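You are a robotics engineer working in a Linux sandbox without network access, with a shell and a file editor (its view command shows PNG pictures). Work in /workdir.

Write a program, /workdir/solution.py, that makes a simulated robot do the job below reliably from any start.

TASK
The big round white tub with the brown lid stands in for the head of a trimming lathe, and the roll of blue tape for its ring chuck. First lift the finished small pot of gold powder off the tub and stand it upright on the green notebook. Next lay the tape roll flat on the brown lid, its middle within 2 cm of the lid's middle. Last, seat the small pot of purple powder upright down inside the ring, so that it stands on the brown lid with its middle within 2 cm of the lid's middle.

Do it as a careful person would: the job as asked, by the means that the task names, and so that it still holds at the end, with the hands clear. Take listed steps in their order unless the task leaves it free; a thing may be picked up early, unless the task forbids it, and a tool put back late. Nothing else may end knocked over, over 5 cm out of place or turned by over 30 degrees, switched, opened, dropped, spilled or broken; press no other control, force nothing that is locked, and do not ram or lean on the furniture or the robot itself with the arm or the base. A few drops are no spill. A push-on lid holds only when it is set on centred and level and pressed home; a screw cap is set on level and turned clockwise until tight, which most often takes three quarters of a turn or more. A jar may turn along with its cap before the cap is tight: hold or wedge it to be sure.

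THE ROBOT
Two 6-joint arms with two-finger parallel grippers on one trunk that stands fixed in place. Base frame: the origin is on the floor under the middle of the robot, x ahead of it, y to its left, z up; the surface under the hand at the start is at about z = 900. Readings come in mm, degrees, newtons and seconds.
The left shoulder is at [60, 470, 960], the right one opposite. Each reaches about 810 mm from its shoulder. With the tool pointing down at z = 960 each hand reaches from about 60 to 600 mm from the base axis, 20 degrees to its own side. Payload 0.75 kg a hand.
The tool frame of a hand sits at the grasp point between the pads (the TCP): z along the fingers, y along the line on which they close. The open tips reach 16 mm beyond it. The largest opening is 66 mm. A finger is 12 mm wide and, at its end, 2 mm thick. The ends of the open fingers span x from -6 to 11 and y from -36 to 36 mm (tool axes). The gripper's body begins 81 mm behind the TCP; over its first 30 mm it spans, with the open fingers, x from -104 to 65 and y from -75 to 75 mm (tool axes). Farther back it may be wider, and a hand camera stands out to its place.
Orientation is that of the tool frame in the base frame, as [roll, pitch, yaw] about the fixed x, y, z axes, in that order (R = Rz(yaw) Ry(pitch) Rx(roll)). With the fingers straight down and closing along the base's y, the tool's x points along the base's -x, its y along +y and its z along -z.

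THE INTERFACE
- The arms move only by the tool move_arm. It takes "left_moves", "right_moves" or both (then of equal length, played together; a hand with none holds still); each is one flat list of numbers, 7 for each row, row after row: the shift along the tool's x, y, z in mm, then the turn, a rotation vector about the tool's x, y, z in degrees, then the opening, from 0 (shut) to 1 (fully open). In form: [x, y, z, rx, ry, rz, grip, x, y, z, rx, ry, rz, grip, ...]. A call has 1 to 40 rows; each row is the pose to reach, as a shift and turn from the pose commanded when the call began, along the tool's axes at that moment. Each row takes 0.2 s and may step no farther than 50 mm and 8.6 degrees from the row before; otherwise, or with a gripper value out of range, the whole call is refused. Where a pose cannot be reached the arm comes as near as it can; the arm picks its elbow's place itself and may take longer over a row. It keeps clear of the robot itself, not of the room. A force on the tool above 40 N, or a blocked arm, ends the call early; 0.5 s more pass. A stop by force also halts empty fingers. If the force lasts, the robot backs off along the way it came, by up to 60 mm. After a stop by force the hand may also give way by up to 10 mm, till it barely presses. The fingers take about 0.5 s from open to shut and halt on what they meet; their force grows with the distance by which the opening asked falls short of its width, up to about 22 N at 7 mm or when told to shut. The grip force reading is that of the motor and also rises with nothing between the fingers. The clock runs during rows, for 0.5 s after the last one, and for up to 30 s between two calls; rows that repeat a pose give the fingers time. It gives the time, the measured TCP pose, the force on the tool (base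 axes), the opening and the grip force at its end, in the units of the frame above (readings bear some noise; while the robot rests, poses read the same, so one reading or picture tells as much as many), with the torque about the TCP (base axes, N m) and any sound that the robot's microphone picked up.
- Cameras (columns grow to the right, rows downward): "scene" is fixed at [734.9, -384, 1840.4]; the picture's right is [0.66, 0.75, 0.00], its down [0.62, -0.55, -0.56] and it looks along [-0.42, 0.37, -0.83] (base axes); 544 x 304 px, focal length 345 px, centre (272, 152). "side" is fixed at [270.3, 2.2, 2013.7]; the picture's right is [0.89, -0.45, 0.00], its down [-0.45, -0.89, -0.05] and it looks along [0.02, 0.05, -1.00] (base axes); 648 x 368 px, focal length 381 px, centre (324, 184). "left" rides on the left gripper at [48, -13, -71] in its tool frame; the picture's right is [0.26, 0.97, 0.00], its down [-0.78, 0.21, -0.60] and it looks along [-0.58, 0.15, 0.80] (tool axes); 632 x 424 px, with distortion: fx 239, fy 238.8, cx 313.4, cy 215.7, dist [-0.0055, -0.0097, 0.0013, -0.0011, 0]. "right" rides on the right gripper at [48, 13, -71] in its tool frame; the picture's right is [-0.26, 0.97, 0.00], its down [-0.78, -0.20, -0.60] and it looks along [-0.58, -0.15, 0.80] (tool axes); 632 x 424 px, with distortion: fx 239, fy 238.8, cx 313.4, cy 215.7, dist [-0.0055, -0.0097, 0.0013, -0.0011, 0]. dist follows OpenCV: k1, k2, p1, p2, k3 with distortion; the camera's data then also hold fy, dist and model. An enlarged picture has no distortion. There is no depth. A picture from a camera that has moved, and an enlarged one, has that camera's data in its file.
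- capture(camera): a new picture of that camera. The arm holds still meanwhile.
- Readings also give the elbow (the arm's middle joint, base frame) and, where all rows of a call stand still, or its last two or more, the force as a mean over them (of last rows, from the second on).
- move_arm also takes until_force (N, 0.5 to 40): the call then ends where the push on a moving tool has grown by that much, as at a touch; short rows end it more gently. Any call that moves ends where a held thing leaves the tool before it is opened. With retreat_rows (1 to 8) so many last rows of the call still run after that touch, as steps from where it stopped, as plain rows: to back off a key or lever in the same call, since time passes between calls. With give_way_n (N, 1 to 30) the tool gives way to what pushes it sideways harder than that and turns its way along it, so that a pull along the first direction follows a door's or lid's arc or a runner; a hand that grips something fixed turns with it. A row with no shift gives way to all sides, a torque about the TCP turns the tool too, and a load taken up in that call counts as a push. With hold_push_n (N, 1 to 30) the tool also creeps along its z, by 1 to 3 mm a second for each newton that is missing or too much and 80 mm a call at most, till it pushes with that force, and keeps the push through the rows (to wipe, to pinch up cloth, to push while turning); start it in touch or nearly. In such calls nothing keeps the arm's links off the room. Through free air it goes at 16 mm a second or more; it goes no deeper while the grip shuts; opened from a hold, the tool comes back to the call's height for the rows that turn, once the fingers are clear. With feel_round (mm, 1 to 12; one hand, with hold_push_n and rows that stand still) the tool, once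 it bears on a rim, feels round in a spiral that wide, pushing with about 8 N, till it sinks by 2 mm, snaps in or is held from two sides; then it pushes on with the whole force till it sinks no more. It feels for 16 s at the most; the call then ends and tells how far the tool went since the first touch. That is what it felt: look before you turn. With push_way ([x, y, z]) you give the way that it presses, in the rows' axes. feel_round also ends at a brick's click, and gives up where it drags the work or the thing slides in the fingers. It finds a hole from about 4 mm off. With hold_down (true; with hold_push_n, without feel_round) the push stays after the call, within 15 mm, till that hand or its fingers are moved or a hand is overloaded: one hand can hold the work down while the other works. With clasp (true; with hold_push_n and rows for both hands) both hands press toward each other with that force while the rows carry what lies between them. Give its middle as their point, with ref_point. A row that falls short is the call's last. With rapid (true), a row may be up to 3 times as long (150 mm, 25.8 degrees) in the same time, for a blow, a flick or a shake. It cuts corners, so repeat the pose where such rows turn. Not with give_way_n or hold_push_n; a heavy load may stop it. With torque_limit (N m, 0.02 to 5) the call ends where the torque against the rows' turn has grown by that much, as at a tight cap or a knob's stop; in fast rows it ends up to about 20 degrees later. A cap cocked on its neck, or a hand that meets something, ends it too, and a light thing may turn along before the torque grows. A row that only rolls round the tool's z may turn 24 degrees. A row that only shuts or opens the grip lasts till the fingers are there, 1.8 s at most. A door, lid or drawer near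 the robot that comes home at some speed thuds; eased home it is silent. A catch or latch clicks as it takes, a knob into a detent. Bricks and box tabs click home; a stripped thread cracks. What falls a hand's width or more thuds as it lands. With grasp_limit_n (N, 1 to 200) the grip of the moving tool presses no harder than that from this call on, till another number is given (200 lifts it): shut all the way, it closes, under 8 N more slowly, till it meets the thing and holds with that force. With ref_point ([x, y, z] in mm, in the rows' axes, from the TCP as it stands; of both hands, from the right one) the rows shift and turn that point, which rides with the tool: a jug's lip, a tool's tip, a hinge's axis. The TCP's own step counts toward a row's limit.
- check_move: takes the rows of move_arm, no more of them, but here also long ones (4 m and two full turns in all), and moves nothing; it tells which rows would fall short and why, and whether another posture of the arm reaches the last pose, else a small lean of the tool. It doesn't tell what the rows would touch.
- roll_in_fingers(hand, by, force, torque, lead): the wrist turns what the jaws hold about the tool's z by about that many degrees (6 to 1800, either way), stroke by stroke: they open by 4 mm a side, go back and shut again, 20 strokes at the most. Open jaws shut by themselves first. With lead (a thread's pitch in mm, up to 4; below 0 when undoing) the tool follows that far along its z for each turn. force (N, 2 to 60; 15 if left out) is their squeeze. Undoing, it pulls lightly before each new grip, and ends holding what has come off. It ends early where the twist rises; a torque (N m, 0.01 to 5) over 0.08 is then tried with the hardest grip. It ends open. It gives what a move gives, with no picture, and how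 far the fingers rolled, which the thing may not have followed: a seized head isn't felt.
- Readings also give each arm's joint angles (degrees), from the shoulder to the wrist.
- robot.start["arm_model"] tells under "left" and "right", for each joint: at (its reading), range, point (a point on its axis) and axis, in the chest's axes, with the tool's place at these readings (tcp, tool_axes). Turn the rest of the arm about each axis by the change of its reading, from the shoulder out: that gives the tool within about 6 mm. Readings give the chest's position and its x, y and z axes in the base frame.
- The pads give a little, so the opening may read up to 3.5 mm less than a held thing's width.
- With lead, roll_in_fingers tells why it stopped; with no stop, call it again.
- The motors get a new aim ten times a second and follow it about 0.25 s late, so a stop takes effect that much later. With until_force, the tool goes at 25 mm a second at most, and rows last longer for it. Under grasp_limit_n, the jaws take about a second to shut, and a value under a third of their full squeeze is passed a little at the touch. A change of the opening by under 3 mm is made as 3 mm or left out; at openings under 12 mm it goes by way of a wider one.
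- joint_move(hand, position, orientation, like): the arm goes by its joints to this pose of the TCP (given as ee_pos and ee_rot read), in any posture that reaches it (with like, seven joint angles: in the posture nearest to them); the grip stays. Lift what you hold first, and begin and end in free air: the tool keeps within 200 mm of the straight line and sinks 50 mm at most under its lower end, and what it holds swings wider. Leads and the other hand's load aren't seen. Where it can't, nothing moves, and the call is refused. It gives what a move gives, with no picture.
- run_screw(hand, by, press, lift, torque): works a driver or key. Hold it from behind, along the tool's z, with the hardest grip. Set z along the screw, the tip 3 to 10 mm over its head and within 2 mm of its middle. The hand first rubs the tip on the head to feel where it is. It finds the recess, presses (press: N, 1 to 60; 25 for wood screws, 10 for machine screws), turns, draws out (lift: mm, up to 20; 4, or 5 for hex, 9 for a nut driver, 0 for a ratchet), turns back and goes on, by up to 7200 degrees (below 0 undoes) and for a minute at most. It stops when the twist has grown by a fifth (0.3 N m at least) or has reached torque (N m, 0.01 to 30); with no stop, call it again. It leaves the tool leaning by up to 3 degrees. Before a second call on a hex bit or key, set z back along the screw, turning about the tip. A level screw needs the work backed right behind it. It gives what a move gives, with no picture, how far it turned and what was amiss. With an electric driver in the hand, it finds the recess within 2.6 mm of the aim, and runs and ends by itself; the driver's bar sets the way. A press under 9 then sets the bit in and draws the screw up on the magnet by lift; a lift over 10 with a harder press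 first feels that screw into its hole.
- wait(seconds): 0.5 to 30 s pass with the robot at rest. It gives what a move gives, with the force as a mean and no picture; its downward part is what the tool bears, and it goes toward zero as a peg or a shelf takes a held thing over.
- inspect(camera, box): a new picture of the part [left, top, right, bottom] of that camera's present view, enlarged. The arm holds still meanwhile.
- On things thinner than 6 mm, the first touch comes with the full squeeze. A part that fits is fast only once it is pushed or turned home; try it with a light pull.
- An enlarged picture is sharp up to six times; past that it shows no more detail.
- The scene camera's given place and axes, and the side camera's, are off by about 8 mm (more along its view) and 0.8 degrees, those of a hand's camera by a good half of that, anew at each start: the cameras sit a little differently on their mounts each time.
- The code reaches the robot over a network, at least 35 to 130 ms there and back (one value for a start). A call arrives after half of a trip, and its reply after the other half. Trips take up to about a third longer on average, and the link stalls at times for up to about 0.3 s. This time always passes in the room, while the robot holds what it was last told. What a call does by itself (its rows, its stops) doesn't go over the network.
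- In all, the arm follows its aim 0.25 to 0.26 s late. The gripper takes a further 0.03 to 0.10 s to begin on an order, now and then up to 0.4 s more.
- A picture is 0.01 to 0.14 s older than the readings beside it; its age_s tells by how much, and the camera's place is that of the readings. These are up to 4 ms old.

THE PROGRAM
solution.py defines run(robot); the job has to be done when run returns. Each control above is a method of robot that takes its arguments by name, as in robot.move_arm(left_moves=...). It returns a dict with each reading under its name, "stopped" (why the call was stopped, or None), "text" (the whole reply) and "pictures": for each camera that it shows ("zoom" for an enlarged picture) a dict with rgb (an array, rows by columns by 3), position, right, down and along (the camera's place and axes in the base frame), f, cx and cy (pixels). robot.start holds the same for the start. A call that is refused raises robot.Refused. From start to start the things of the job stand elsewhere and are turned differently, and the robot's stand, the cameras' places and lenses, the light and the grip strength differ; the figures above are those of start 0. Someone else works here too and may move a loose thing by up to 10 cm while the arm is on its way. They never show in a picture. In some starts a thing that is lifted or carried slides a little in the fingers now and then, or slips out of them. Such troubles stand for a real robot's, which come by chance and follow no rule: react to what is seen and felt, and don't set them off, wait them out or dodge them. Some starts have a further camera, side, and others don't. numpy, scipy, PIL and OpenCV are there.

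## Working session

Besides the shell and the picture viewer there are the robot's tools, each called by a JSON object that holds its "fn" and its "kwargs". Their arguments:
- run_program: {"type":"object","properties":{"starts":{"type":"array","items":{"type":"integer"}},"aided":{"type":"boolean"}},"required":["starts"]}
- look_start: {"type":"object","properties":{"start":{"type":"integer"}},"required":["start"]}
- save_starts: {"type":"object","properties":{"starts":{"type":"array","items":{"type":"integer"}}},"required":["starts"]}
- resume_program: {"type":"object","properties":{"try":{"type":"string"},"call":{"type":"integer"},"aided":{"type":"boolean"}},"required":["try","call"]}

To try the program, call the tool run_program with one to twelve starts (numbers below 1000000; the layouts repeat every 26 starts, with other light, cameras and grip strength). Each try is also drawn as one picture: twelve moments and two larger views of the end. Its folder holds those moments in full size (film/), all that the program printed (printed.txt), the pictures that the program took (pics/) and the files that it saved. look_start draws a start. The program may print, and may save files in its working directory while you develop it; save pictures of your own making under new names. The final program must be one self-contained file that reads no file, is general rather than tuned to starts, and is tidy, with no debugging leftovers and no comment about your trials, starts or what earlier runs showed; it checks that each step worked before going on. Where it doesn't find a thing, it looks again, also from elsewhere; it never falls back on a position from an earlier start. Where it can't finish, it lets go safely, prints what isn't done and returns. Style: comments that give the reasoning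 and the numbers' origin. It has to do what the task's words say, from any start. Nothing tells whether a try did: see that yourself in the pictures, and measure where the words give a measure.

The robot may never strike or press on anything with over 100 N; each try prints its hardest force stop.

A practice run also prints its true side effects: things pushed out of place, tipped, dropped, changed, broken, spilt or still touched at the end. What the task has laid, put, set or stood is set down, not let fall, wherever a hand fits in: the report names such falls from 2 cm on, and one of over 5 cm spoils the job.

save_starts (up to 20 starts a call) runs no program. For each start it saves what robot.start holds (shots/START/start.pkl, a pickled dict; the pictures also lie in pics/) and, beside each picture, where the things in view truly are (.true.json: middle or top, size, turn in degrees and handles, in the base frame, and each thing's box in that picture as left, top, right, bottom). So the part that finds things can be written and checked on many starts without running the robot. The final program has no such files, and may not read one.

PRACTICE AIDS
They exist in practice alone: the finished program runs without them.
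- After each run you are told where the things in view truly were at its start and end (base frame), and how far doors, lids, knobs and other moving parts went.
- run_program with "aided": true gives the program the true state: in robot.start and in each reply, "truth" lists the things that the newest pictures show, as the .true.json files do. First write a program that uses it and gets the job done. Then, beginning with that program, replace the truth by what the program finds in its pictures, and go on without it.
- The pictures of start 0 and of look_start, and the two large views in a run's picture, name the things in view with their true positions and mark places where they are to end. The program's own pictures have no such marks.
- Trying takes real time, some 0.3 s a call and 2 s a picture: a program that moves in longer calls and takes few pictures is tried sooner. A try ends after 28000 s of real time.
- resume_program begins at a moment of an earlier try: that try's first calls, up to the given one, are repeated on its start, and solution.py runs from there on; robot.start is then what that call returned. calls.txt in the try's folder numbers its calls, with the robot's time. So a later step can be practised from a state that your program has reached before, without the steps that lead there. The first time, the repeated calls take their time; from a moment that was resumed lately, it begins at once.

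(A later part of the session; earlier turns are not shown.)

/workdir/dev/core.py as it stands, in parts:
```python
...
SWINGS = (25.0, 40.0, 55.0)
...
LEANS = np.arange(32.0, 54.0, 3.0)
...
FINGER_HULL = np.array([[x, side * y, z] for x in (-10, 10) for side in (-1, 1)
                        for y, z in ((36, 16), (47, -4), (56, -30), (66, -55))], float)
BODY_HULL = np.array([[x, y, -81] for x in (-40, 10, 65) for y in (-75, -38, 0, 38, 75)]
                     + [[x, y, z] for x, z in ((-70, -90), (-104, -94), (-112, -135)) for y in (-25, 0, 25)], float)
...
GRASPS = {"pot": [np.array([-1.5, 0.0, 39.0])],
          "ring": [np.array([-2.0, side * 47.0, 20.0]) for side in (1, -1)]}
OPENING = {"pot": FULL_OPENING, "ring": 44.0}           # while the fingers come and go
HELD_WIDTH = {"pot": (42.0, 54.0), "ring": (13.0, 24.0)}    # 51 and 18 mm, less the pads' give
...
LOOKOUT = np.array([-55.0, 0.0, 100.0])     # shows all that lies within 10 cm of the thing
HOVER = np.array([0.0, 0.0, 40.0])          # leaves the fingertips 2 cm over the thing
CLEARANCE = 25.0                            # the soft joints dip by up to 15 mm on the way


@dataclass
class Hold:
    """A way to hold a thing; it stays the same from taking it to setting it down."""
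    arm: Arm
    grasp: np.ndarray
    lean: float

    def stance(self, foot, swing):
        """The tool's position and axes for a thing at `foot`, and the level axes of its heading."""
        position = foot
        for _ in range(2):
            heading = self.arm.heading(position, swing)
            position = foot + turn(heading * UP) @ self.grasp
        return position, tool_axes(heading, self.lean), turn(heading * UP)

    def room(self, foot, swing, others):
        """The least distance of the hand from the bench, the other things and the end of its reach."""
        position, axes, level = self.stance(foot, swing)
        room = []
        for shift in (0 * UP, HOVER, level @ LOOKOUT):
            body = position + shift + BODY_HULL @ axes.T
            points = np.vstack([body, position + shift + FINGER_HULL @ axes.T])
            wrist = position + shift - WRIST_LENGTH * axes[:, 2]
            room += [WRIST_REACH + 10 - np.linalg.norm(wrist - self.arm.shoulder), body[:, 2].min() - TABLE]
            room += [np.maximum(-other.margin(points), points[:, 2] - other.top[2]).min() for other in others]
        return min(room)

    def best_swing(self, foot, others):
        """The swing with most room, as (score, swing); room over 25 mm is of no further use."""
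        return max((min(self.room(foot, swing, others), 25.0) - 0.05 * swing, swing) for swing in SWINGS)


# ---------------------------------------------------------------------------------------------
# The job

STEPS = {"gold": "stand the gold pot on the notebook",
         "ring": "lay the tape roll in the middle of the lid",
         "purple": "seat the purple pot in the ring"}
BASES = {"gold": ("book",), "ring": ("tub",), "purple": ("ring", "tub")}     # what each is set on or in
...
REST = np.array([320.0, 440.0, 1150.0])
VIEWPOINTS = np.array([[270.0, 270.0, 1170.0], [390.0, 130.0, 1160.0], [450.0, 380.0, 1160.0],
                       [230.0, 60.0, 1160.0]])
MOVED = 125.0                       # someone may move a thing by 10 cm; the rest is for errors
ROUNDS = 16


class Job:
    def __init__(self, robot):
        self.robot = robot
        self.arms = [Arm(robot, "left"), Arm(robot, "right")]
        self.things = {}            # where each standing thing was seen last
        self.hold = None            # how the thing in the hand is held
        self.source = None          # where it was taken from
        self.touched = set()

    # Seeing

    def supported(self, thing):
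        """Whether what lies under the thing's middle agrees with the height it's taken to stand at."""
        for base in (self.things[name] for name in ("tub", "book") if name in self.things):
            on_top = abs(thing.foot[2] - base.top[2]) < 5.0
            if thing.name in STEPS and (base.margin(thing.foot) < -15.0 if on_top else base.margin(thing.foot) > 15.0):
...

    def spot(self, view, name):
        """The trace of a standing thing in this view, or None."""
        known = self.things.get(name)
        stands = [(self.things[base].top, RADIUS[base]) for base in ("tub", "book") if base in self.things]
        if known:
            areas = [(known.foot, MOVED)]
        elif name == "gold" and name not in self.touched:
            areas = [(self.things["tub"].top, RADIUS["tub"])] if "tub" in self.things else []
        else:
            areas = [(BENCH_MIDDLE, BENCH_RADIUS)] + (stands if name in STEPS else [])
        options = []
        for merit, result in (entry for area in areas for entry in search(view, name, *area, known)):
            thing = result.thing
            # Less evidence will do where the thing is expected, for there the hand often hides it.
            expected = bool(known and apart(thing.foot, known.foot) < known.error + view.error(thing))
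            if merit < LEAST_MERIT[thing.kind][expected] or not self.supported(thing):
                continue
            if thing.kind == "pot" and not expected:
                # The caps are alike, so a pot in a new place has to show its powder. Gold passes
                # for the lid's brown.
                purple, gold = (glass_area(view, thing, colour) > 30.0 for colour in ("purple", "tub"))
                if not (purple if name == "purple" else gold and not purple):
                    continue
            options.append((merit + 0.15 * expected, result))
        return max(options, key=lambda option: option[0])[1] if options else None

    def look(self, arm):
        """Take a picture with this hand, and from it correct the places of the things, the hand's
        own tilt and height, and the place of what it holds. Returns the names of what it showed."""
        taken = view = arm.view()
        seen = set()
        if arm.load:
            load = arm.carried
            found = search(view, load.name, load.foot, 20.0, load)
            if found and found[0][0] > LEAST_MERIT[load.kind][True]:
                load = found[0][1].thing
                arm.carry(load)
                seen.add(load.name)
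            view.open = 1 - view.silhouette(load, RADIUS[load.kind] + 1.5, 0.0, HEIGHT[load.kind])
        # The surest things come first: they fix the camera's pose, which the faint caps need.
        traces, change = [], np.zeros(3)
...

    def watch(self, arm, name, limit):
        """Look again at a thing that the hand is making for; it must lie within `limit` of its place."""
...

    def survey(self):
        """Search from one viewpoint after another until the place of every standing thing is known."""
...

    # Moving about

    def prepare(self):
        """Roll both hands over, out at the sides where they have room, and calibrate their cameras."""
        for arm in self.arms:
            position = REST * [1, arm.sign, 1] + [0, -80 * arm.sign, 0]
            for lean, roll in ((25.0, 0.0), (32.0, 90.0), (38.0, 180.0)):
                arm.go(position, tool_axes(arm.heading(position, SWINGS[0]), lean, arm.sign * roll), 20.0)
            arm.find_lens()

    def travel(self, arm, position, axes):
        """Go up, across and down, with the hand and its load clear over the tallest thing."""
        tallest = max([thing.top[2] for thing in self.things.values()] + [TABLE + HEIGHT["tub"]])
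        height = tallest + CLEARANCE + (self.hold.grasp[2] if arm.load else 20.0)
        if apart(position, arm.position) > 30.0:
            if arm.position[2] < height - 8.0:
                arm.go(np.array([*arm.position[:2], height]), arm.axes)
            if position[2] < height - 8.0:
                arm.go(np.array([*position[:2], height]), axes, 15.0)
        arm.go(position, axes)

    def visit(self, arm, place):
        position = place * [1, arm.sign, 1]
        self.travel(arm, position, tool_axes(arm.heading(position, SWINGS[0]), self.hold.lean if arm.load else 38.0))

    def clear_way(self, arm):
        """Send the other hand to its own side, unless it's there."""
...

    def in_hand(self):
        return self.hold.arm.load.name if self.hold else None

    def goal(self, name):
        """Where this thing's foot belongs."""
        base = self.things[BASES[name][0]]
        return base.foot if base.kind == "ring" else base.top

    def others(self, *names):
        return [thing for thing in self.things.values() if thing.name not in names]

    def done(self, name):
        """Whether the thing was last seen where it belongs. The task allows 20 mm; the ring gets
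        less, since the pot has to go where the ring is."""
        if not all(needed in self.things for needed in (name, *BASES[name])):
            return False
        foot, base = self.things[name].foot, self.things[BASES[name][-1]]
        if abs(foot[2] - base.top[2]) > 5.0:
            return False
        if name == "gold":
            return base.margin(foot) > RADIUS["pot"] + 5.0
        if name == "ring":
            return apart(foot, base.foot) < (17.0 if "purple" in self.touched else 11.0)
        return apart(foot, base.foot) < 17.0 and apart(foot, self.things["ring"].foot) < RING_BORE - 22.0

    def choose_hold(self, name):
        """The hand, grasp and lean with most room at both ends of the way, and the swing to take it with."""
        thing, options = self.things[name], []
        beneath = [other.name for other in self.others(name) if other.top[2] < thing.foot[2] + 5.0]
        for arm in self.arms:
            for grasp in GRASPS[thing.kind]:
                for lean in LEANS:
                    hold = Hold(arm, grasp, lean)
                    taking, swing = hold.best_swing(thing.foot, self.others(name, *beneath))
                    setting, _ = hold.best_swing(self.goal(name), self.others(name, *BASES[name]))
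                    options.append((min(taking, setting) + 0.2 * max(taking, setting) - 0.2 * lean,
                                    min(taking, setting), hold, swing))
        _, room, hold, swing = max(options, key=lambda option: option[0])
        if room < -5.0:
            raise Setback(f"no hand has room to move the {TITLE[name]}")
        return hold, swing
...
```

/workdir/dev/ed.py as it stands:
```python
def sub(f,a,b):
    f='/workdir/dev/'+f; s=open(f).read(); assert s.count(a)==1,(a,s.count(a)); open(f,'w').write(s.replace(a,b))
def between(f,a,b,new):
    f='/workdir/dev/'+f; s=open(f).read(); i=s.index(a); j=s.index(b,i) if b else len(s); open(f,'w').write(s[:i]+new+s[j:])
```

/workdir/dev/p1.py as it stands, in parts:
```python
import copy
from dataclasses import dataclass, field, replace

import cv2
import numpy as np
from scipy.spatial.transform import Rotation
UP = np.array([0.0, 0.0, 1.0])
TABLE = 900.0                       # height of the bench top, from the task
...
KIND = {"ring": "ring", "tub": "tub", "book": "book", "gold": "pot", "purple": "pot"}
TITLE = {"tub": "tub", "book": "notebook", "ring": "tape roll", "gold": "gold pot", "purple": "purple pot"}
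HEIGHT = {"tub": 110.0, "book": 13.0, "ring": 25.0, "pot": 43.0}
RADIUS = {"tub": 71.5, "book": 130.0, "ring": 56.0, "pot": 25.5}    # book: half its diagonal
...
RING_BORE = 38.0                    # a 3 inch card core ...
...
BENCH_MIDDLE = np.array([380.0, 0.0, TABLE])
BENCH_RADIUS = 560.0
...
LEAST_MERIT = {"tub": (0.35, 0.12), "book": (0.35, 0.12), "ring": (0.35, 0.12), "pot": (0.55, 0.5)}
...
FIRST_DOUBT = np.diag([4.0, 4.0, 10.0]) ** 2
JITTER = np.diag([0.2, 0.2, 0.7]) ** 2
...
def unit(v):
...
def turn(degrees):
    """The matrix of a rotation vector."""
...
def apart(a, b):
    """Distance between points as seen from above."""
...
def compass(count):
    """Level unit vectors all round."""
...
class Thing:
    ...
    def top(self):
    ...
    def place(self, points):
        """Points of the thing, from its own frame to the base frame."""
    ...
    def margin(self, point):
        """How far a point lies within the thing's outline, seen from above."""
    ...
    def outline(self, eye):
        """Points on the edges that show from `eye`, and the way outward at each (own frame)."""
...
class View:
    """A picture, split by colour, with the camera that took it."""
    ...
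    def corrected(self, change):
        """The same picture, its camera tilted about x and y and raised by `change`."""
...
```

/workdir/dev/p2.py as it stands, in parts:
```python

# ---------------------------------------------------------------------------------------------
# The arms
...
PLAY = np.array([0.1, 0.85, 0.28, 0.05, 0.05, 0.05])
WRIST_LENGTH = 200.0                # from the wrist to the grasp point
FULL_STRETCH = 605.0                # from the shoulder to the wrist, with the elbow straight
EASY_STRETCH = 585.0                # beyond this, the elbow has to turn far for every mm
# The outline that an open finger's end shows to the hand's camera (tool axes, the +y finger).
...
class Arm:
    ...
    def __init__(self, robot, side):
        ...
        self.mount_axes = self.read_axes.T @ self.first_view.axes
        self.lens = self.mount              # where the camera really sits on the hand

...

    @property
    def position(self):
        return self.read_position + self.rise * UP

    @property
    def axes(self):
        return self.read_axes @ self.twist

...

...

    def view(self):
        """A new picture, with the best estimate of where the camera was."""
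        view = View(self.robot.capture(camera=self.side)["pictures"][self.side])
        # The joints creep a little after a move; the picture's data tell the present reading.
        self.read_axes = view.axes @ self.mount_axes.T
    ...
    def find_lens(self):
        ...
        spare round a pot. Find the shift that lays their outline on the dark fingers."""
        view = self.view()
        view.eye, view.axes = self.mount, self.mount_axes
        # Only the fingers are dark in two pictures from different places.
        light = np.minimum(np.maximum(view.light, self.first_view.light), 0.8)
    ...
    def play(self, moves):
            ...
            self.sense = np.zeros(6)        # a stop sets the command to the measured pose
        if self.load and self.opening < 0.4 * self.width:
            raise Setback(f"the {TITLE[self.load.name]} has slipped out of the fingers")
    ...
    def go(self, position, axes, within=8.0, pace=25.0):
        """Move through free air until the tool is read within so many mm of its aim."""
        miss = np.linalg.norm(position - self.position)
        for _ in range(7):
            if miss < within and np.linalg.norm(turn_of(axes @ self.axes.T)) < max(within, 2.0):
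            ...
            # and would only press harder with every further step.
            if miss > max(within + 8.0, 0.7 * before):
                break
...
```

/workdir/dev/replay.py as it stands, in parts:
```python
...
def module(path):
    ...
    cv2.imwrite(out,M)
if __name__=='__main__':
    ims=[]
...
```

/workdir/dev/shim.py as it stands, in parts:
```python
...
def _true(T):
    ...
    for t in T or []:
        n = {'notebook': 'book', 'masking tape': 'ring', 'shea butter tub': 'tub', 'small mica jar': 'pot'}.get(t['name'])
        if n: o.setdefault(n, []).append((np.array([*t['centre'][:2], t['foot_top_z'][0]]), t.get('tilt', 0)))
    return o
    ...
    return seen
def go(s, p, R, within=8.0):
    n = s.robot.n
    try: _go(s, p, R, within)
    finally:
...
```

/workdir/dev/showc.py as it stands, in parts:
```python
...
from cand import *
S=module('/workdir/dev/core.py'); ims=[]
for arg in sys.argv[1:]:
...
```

```bash
cd /workdir; cp dev/p3.py dev/p3_old.py; python3 - <<'E'
import sys; sys.path.insert(0,'dev')
from ed import *
sub('p2.py','''        miss = np.linalg.norm(position - self.position)
        for _ in range(7):''','''        miss = np.linalg.norm(position - self.position)
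        for repeat in range(7):''')
sub('p2.py','''            if miss > max(within + 8.0, 0.7 * before):''','''            if repeat and miss > max(within + 8.0, 0.7 * before):''')
sub('p3.py','''WRIST_LENGTH = 200.0                # from the wrist to the grasp point
WRIST_REACH = 595.0                 # the arm is stretched at 606 mm, and stiff with friction near that
''','')
between('p3.py','CLEARANCE = 25.0','# ------','''CLEARANCE = 25.0                            # the soft joints dip by up to 15 mm on the way
# The hulls are drawn generously, so a plan may eat into them by this much.
LEAST_ROOM = -5.0


def room(arm, position, axes, others, shifts=()):
    """The least distance of the hand from the end of its reach, the bench and the other things,
    at a grasp, hovering over it, and at further places near it."""
    shifts = np.array([0 * UP, HOVER, *shifts])[:, None]
    body = position + shifts + BODY_HULL @ axes.T
    points = np.hstack([body, position + shifts + FINGER_HULL @ axes.T])
    stretch = max(np.linalg.norm(arm.wrist(position + shift, axes)) for shift in (0 * UP, HOVER))
    return min([FULL_STRETCH + LEAST_ROOM - stretch, body[..., 2].min() - TABLE]
               + [np.maximum(-other.margin(points), points[..., 2] - other.top[2]).min() for other in others])


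@dataclass
class Hold:
    """A way to hold a thing; it stays the same from taking it to setting it down."""
    name: str
    arm: Arm
    grasp: np.ndarray
    lean: float
    source: np.ndarray = None       # where the thing was taken from
    setbacks: int = 0

    @property
    def key(self):
        return self.name, self.arm.side, self.grasp[1]

    @property
    def peek(self):
        """From straight above, the load hides its place. It shows from short of it and to one side."""
        if self.name == "ring":
            return np.array([-55.0, -105.0 * np.sign(self.grasp[1]), 45.0])
        return np.array([-55.0, 60.0 * self.arm.sign, 70.0])

    def stance(self, foot, swing):
        """The tool's position and axes for a thing at `foot`, and the level axes of its heading."""
        position = foot
        for _ in range(2):
            heading = self.arm.heading(position, swing)
            position = foot + turn(heading * UP) @ self.grasp
        return position, tool_axes(heading, self.lean), turn(heading * UP)

    def room(self, foot, swing, others, *places):
        position, axes, level = self.stance(foot, swing)
        return room(self.arm, position, axes, others, [level @ place for place in (LOOKOUT, *places)])

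    def best_swing(self, foot, others, *places):
        """The swing with most room, as (score, swing); room over 25 mm is of no further use."""
        return max((min(self.room(foot, swing, others, *places), 25.0) - 0.05 * (swing - SWINGS[0]), swing)
                   for swing in SWINGS)

    def seat(self, foot, swing, others):
        """The tool's position and axes that put the held thing level with its foot here, and how
        far its lowest edge then hangs below its foot. A thing that has swung about the pads is
        levelled by the hand as far as that has room; the surface does the rest."""
        load = self.arm.load
        _, planned, _ = self.stance(foot, swing)
        tilt = np.degrees(np.cross(planned @ load.axes[:, 2], UP))
        position = foot - turn(tilt) @ planned @ load.foot
        enough = min(room(self.arm, position, planned, others), 15.0)
        part = next(part for part in (1.0, 0.75, 0.5, 0.25, 0.0)
                    if room(self.arm, position, turn(part * tilt) @ planned, others) >= enough - 0.1)
        return position, turn(part * tilt) @ planned, RADIUS[load.kind] * np.radians((1 - part) * np.linalg.norm(tilt))


''')
between('p3.py','MOVED = 125.0','    # Seeing','''MOVED = 125.0                       # someone may move a thing by 10 cm; the rest is for errors
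NEAR = 25.0                         # the error of a sighting from within 15 cm
SETBACKS = 20                       # so many, and the job is given up ...
SEARCHES = 3                        # ... or after so many searches of the whole bench in vain


class Job:
    def __init__(self, robot):
        self.robot = robot
        self.arms = [Arm(robot, "left"), Arm(robot, "right")]
        self.things = {}            # where each standing thing was seen last
        self.stale = set()          # those of them that have to be seen again
        self.hold = None            # the hold that is being taken or used
        self.touched = set()
        self.placed = set()         # what a hand has set down in its place, not just let fall there
        self.failures = Counter()   # setbacks, by hold
        self.searches = 0

''')
between('p3.py','    def spot(self','    def watch(self','''    def spot(self, view, name):
        """The trace of a standing thing in this view, or None."""
        known = self.things.get(name)
        stands = [(self.things[base].top, RADIUS[base]) for base in ("tub", "book") if base in self.things]
        if known:
            areas = [(known.foot, MOVED)]
        elif name == "gold" and name not in self.touched:
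            areas = [(self.things["tub"].top, RADIUS["tub"])] if "tub" in self.things else []
        else:
            areas = [(BENCH_MIDDLE, BENCH_RADIUS)] + (stands if name in STEPS else [])
        options = []
        for merit, result in (entry for area in areas for entry in search(view, name, *area, known)):
            thing = result.thing
            # Less evidence will do where the thing is expected, for there the hand often hides it.
            expected = self.expected(view, thing)
            if (merit >= LEAST_MERIT[thing.kind][expected] and self.supported(thing)
                    and (expected or thing.kind != "pot" or self.shows_powder(view, thing))):
                options.append((merit + 0.15 * expected, result))
        return max(options, key=lambda option: option[0])[1] if options else None

    def expected(self, view, thing):
        known = self.things.get(thing.name)
        return bool(known and apart(thing.foot, known.foot) < known.error + view.error(thing))

    def shows_powder(self, view, pot):
        """The caps are alike, so a pot in a new place has to show its powder. Gold passes for the
        lid's brown; so does the ring's core, which with the bench in its bore looks like a pot."""
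        purple, gold = (glass_area(view, pot, colour) > 30.0 for colour in ("purple", "tub"))
        if pot.name == "purple":
            return purple
        return gold and not purple and not ("ring" in self.things and self.things["ring"].margin(pot.foot) > 0.0)

    def look(self, arm):
        """Take a picture with this hand, and from it correct the places of the things, the hand's
        own tilt and height, and the place of what it holds. Returns the names of what it showed."""
        taken = view = arm.view()
        seen = set()
        if arm.load:
            load = arm.carried
            found = search(view, load.name, load.foot, 20.0, load)
            if found and found[0][0] > LEAST_MERIT[load.kind][True]:
                load = found[0][1].thing
                arm.carry(load)
                seen.add(load.name)
            view.open = 1 - view.silhouette(load, RADIUS[load.kind] + 1.5, 0.0, HEIGHT[load.kind])
        # The surest things come first: they fix the camera's pose, which the faint caps need.
        before, traces, change = dict(self.things), [], np.zeros(3)
        for name in KIND:
            found = name != self.in_hand() and self.spot(view, name)
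            if not found:
                continue
            # What fits only with a camera pose of its own is a look-alike.
            trial, _, things = adjust(taken, traces + [found], change)
            retraced = [trace(taken.corrected(trial), thing, 2.0) for thing in things]
            if any(new.share < 0.6 * old.share for old, new in zip(traces + [found], retraced)):
                continue
            change, doubt, things = adjust(taken, retraced, trial)
            traces = [replace(new, thing=thing) for new, thing in zip(retraced, things)]
            self.things.update({thing.name: replace(thing, error=view.error(thing)) for thing in things})
            view = taken.corrected(change)
            view.doubt = doubt + JITTER
            seen.add(name)
        if traces:
            arm.learn(change, doubt)
        # A sighting from afar that agrees with a better one only confirms it.
        for name, old in before.items():
            new = self.things[name]
            if new.error > max(old.error, NEAR) and apart(new.foot, old.foot) < old.error + new.error:
                self.things[name] = old
        self.stale -= seen
        return seen

''')
between('p3.py','    def survey(self','    # Moving about','''    def missing(self):
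        return [name for name in KIND if name != self.in_hand() and (name not in self.things or name in self.stale)]

    def survey(self):
        """Search from one viewpoint after another until the place of every standing thing is known.
        Each search after one in vain looks from a little elsewhere."""
        for viewpoint in VIEWPOINTS + 40.0 * min(self.searches, 1) * compass(SEARCHES)[self.searches]:
            for arm in self.arms:
                if not self.missing():
                    return
                self.clear_way(arm)
                self.visit(arm, viewpoint)
                self.look(arm)
        if self.missing():
            self.searches += 1
            self.things = {name: thing for name, thing in self.things.items() if name not in self.stale}
            raise Setback("nowhere to be seen: " + ", ".join(TITLE[name] for name in self.missing()))

''')
between('p3.py','    def prepare(self','    def visit(self','''    def prepare(self):
        """Roll both hands over, out at the sides where they have room, and calibrate their cameras."""
        for arm in self.arms:
            if arm.lens is None:
                position = REST * [1, arm.sign, 1] + [0, -80 * arm.sign, 0]
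                for lean, roll in ((25.0, 0.0), (32.0, 90.0), (38.0, 180.0)):
                    arm.go(position, tool_axes(arm.heading(position, SWINGS[0]), lean, arm.sign * roll), 20.0)
                arm.find_lens()

    def travel(self, arm, position, axes):
        """Go up, across and down, with the hand and its load clear over the tallest thing. The
        fingers and the hand's body hang up to 25 mm below the grasp point, a load 40 mm."""
        tallest = max([thing.top[2] for thing in self.things.values()] + [TABLE + HEIGHT["tub"]])
        height = tallest + CLEARANCE + (40.0 if arm.load else 25.0)
        if apart(position, arm.position) > 30.0:
            if arm.position[2] < height - 8.0:
                arm.go(arm.in_reach(np.array([*arm.position[:2], height]), arm.axes), arm.axes)
            if position[2] < height - 8.0:
                arm.go(arm.in_reach(np.array([*position[:2], height]), axes), axes, 15.0)
        arm.go(arm.in_reach(position, axes), axes)

''')
between('p3.py','    def in_hand(self',None,'''    def in_hand(self):
        return self.hold.name if self.hold and self.hold.arm.load else None

    def goal(self, name):
        """Where this thing's foot belongs."""
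        base = self.things[BASES[name][0]]
        return base.foot if base.kind == "ring" else base.top

    def neighbours(self, name, foot):
        """The things that a hand has to keep clear of while it holds this one with its foot here."""
        return [other for other in self.things.values() if other.name != name and other.top[2] > foot[2] + 5.0
                and not (other.kind == "ring" and other.margin(foot) > RADIUS["ring"] - RING_BORE)]

    def done(self, name):
        """Whether the thing was set down, and last seen, where it belongs. The task allows 20 mm;
        the ring gets less, since the pot has to go where the ring is."""
        if name not in self.placed or not all(needed in self.things for needed in (name, *BASES[name])):
            return False
        foot, base = self.things[name].foot, self.things[BASES[name][-1]]
        if abs(foot[2] - base.top[2]) > 5.0:
            return False
        if name == "gold":
            return base.margin(foot) > RADIUS["pot"] + 5.0
        if name == "ring":
            return apart(foot, base.foot) < (17.0 if "purple" in self.touched else 11.0)
        return apart(foot, base.foot) < 17.0 and apart(foot, self.things["ring"].foot) < RING_BORE - 22.0

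    def choose_hold(self, name):
        """The hand, grasp and lean with most room at both ends of the way, and the swing to take it
        with. Steep fingers are preferred, and a hold that has failed makes way for others."""
        foot, goal, options = self.things[name].foot, self.goal(name), []
        for arm, grasp, lean in product(self.arms, GRASPS[KIND[name]], LEANS):
            hold = Hold(name, arm, grasp, lean)
            taking, swing = hold.best_swing(foot, self.neighbours(name, foot))
            setting, _ = hold.best_swing(goal, self.neighbours(name, goal), hold.peek)
            score = min(taking, setting) + 0.2 * max(taking, setting) - 0.2 * lean - 3.0 * self.failures[hold.key]
            options.append((min(taking, setting) > LEAST_ROOM, score, hold, swing))
        return max(options, key=lambda option: option[:2])[2:]

    def take(self, name):
        """Close in on the thing in stages, looking at each, and grip it."""
        hold, swing = self.choose_hold(name)
        self.hold, arm, kind = hold, hold.arm, KIND[name]

        def stance():
            return hold.stance(self.things[name].foot, swing)

        def cramped():
            foot = self.things[name].foot
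            return hold.room(foot, swing, self.neighbours(name, foot)) < LEAST_ROOM

        # Places seen from afar may be some cm off, so a lack of room is checked from higher up.
        self.clear_way(arm)
        position, axes, level = stance()
        self.travel(arm, position + level @ LOOKOUT + 100.0 * cramped() * UP, axes)
        self.watch(arm, name, 45.0)
        if self.done(name):
            return
        if cramped():
            raise Setback(f"the {arm.side} hand has no room at the {TITLE[name]}")
        arm.grip = OPENING[kind] / FULL_OPENING
        position, axes, _ = stance()
        arm.go(position + HOVER, axes, 3.0)
        self.watch(arm, name, 20.0)
        # The fingers pass the thing with 7 mm to spare. They come straight down, so that an error
        # in the hand's heading takes none of that.
        position, axes, _ = stance()
        arm.go(position + HOVER, axes, 3.0)
        arm.go(position, axes, 2.0)
        self.watch(arm, name, 10.0)
        arm.go(*stance()[:2], 2.0)
        arm.set_opening(0.0)
        self.touched.add(name)
        self.placed.discard(name)
        low, high = HELD_WIDTH[kind]
        if not low < arm.opening < high:
            raise Setback(f"the fingers closed to {arm.opening:.0f} mm, which isn't the {TITLE[name]}")
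        thing = self.things.pop(name)
        arm.carry(thing)
        arm.load.foot[1] = hold.grasp[1]            # closing has centred it between the pads
        arm.width, hold.source = arm.opening, thing.foot

    def put(self):
        """Carry the held thing to its place, see that it will land right, set it down and look at it."""
        hold = self.hold
        arm, name, base = hold.arm, hold.name, BASES[hold.name][0]
        others = self.neighbours(name, self.goal(name))
        _, swing = hold.best_swing(self.goal(name), others, hold.peek)
        self.clear_way(arm)
        position, axes, level = hold.stance(self.goal(name), swing)
        self.travel(arm, position + level @ hold.peek, axes)
        self.watch(arm, base, 45.0)
        if hold.room(self.goal(name), swing, self.neighbours(name, self.goal(name))) < LEAST_ROOM:
            raise Setback(f"the {arm.side} hand has no room at the {TITLE[base]}")
        # Hover 18 mm over the base until a picture from there finds the load right over its place.
        above = self.things[base].top[2] - self.goal(name)[2] + 18.0
        for _ in range(4):
            position, axes, droop = hold.seat(self.goal(name), swing, others)
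            arm.go(position + (above + droop) * UP, axes, 2.5)
            self.watch(arm, base, 25.0)
            if apart(arm.position, hold.seat(self.goal(name), swing, others)[0]) < 4.0:
                break
        else:
            raise Setback(f"the {TITLE[name]} doesn't come to rest over its place")
        self.set_down(self.goal(name), swing)
        self.placed.add(name)
        if name == "purple":                        # at the end, everything has to be seen once more
            self.stale = set(self.things)
        self.watch(arm, name, MOVED)

    def put_back(self):
        """Set the held thing down where it came from; that also stands it level for a new grip."""
        hold, foot = self.hold, self.hold.source
        for base in (self.things[name] for name in ("tub", "book") if name in self.things):
            if abs(foot[2] - base.top[2]) < 5.0 and base.margin(foot) < RADIUS[KIND[hold.name]]:
                foot = base.top                     # the base is no longer under that place
        _, swing = hold.best_swing(foot, self.neighbours(hold.name, foot))
        position, axes, _ = hold.stance(foot, swing)
        self.clear_way(hold.arm)
        self.travel(hold.arm, position + HOVER, axes)
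        self.look(hold.arm)
        self.set_down(foot, swing)

    def set_down(self, foot, swing):
        """Lower the held thing till it stands, let go and draw back."""
        hold, arm = self.hold, self.hold.arm
        others = self.neighbours(hold.name, foot)
        position, axes, _ = hold.seat(foot, swing, others)
        arm.go(position + 6.0 * UP, axes, 2.5)
        self.look(arm)
        # The joints give by about a mm for 2 N, so aiming 2 mm too low presses only lightly.
        position, axes, _ = hold.seat(foot, swing, others)
        arm.step(position - 2.0 * UP, axes, 3.0)
        if arm.position[2] > position[2] + 8.0:
            raise Setback(f"the {TITLE[hold.name]} doesn't go down to its place")
        self.things[hold.name] = Thing(hold.name, np.array([*arm.carried.foot[:2], foot[2]]))
        self.let_go(arm)

    def let_go(self, arm):
        """Open the fingers and draw them straight up, then back to where their camera shows the place."""
        arm.load = None
        if arm.grip == 0.0:
            arm.set_opening(min(arm.opening + 24.0, FULL_OPENING))
        position, axes = arm.position, arm.axes
        arm.go(arm.in_reach(position + HOVER, axes), axes, 15.0, 10.0)
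        arm.grip = 1.0
        back = LOOKOUT[0] * unit(axes[:, 2] * [1, 1, 0])
        arm.go(arm.in_reach(position + back + LOOKOUT[2] * UP, axes), axes, 15.0)

    def recover(self):
        """After a setback: free a hand that is down among the things, and give up a grip that has
        failed twice."""
        hold, arm = self.hold, self.hold.arm
        self.failures[hold.key] += 1
        hold.setbacks += 1
        arm.doubt = arm.doubt + FIRST_DOUBT / 4     # a wrong idea of its pose may have been to blame
        if arm.load and not arm.holding:
            arm.load = None
            arm.set_opening(FULL_OPENING)
            self.robot.wait(seconds=2.0)            # let the fallen thing come to rest
        if arm.load and hold.setbacks > 2:
            self.put_back()
        elif not arm.load and arm.position[2] < TABLE + HEIGHT["tub"] + 100.0:
            self.let_go(arm)

    def attempt(self, action):
        """Whether the action went through without a setback."""
        try:
            action()
        except (Setback, self.robot.Refused) as setback:
            print(f"Setback: {setback}.")
            return False
        return True

    def advance(self):
        """Do the steps that aren't done, the first one first, taking stock before each."""
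        self.prepare()
        for _ in range(3 * len(STEPS)):
            if not self.in_hand():
                self.hold = None
            self.survey()
            name = self.in_hand() or next((name for name in STEPS if not self.done(name)), None)
            if name is None:
                return
            if not self.in_hand():
                self.take(name)
            if self.in_hand():
                self.put()

    def work(self):
        for _ in range(SETBACKS):
            if self.searches == SEARCHES or self.attempt(self.advance):
                break
            if self.hold:
                self.attempt(self.recover)
        if self.in_hand() and not self.attempt(self.put_back):
            print(f"The {TITLE[self.hold.name]} is still in the hand: there is no safe place to let go of it.")
        self.attempt(lambda: self.clear_way(None))


def run(robot):
    job = Job(robot)
    job.work()
    left = [step for name, step in STEPS.items() if not job.done(name)]
    print("Not done: " + "; ".join(left) + "." if left else "Done.")
''')
sub('p1.py','''import copy
from dataclasses import dataclass, field, replace
''','''import copy
from collections import Counter
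from dataclasses import dataclass, field, replace
from itertools import product
''')
sub('p2.py','''        self.lens = self.mount              # where''','''        self.lens = None                    # where''')
sub('p2.py','''        view = self.view()
        view.eye, view.axes = self.mount, self.mount_axes
''','''        view = self.capture()
        view.eye, view.axes = self.mount, self.mount_axes
''')
sub('p2.py','''    def view(self):
        """A new picture, with the best estimate of where the camera was."""
        view = View(self.robot.capture(camera=self.side)["pictures"][self.side])
''','''    def capture(self):
        return View(self.robot.capture(camera=self.side)["pictures"][self.side])

    def view(self):
        """A new picture, with the best estimate of where the camera was."""
        view = self.capture()
''')
sub('p2.py','''        if self.load and self.opening < 0.4 * self.width:''','''        if self.load and not self.holding:''')
sub('p2.py','''    @property
    def carried(self):''','''    @property
    def holding(self):
        """Fingers that have lost their load close far beyond its width."""
        return self.opening > 0.4 * self.width

    @property
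    def carried(self):''')
sub('shim.py',"def go(s, p, R, within=8.0):","def go(s, p, R, within=8.0, pace=25.0):")
sub('shim.py',"try: _go(s, p, R, within)","try: _go(s, p, R, within, pace)")
E
sh dev/build.sh
cat > dev/plan.py <<'E'
# offline check of the planner: how often is there a hold with room, when things are moved by up to 10 cm?
import sys,glob,pickle,numpy as np,json; sys.path.insert(0,'dev')
from replay import module
S=module('/workdir/dev/core.py'); np.set_printoptions(precision=0,suppress=True)
D=pickle.load(open('runs/007_start8/log.pkl','rb'))
class R: start=D['start']
job=S.Job(R); rng=np.random.default_rng(0)
lay=[]
for f in sorted(glob.glob('shots/*/')):
    try: T=json.load(open(glob.glob(f+'**/*scene*.true.json',recursive=True)[0]))
    except Exception as e: continue
    T=T if isinstance(T,list) else T['things']
    o={}
    for t in T:
        n={'notebook':'book','masking tape':'ring','shea butter tub':'tub'}.get(t['name'])
        if t['name']=='small mica jar': n='gold' if t['foot_top_z'][0]>1000 else 'purple'
        if n: o[n]=S.Thing(n,np.array([*t['centre'][:2],t['foot_top_z'][0]],float),S.turn([0,0,t['yaw'] if n=='book' else 0]))
    if len(o)==5: lay.append(o)
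print(len(lay),'layouts')
def free(th,n,gap):
    t=th[n]; pts=t.place(t.outline(t.foot+1000*S.UP)[0])
    return pts[:,0].min()>250 and all(o.margin(pts).max()<-gap for k,o in th.items() if k!=n and o.foot[2]<905)
def rooms(th):
    th={k:S.replace(t) for k,t in th.items()}; job.things=th; out=[]
    for n in S.STEPS:
        h,sw=job.choose_hold(n); f=th[n].foot; g=job.goal(n)
        out.append((n,h.arm.side[0],h.lean,sw,h.room(f,sw,job.neighbours(n,f)),h.best_swing(g,job.neighbours(n,g),h.peek)[0])); th[n]=S.Thing(n,g.copy())
    return out
if __name__=='__main__':
  for mv in (None,'ring','purple','book','tub'):
    res=[]
    for k in range(len(lay) if mv is None else 60):
        th={a:S.replace(b) for a,b in lay[k%len(lay)].items()}
        while mv:
            a=rng.uniform(0,6.28); d=rng.uniform(40,100)*np.array([np.cos(a),np.sin(a),0]); t2=dict(th); t2[mv]=S.replace(th[mv],foot=th[mv].foot+d)
            if mv=='tub': t2['gold']=S.replace(th['gold'],foot=th['gold'].foot+d)
            if free(t2,mv,10): th=t2; break
        r=rooms(th); w=min(r,key=lambda e:min(e[4:])); res.append(min(w[4:]))
        if res[-1]<0: print('  ',mv,w[:4],np.array(w[4:]),{k:t.foot[:2] for k,t in th.items() if k in(mv,'tub',w[0])})
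    print(mv,np.percentile(res,[0,5,25,50]))
E
python3 dev/plan.py
```

```text
40 layouts
None [21. 21. 25. 25.]
ring [21. 21. 25. 25.]
   purple ('purple', 'l', np.float64(32.0), 25.0) [-8. 25.] {'tub': array([460.,  50.]), 'purple': array([448., 157.])}
purple [-8. 12. 22. 25.]
book [21. 21. 25. 25.]
   tub ('ring', 'l', np.float64(53.0), 25.0) [ -6. -29.] {'ring': array([439., 275.]), 'tub': array([ 515., -125.])}
   tub ('gold', 'l', np.float64(53.0), 25.0) [ 95. -16.] {'gold': array([502.,  95.]), 'tub': array([502.,  95.])}
   tub ('ring', 'l', np.float64(50.0), 25.0) [ 1. -3.] {'ring': array([488., 196.]), 'tub': array([492., -95.])}
   tub ('ring', 'l', np.float64(53.0), 25.0) [-6. -4.] {'ring': array([439., 275.]), 'tub': array([555., -55.])}
   tub ('gold', 'r', np.float64(53.0), 25.0) [-15.  25.] {'gold': array([498.,  82.]), 'tub': array([498.,  82.])}
tub [-29.  -7.  15.  21.]
```

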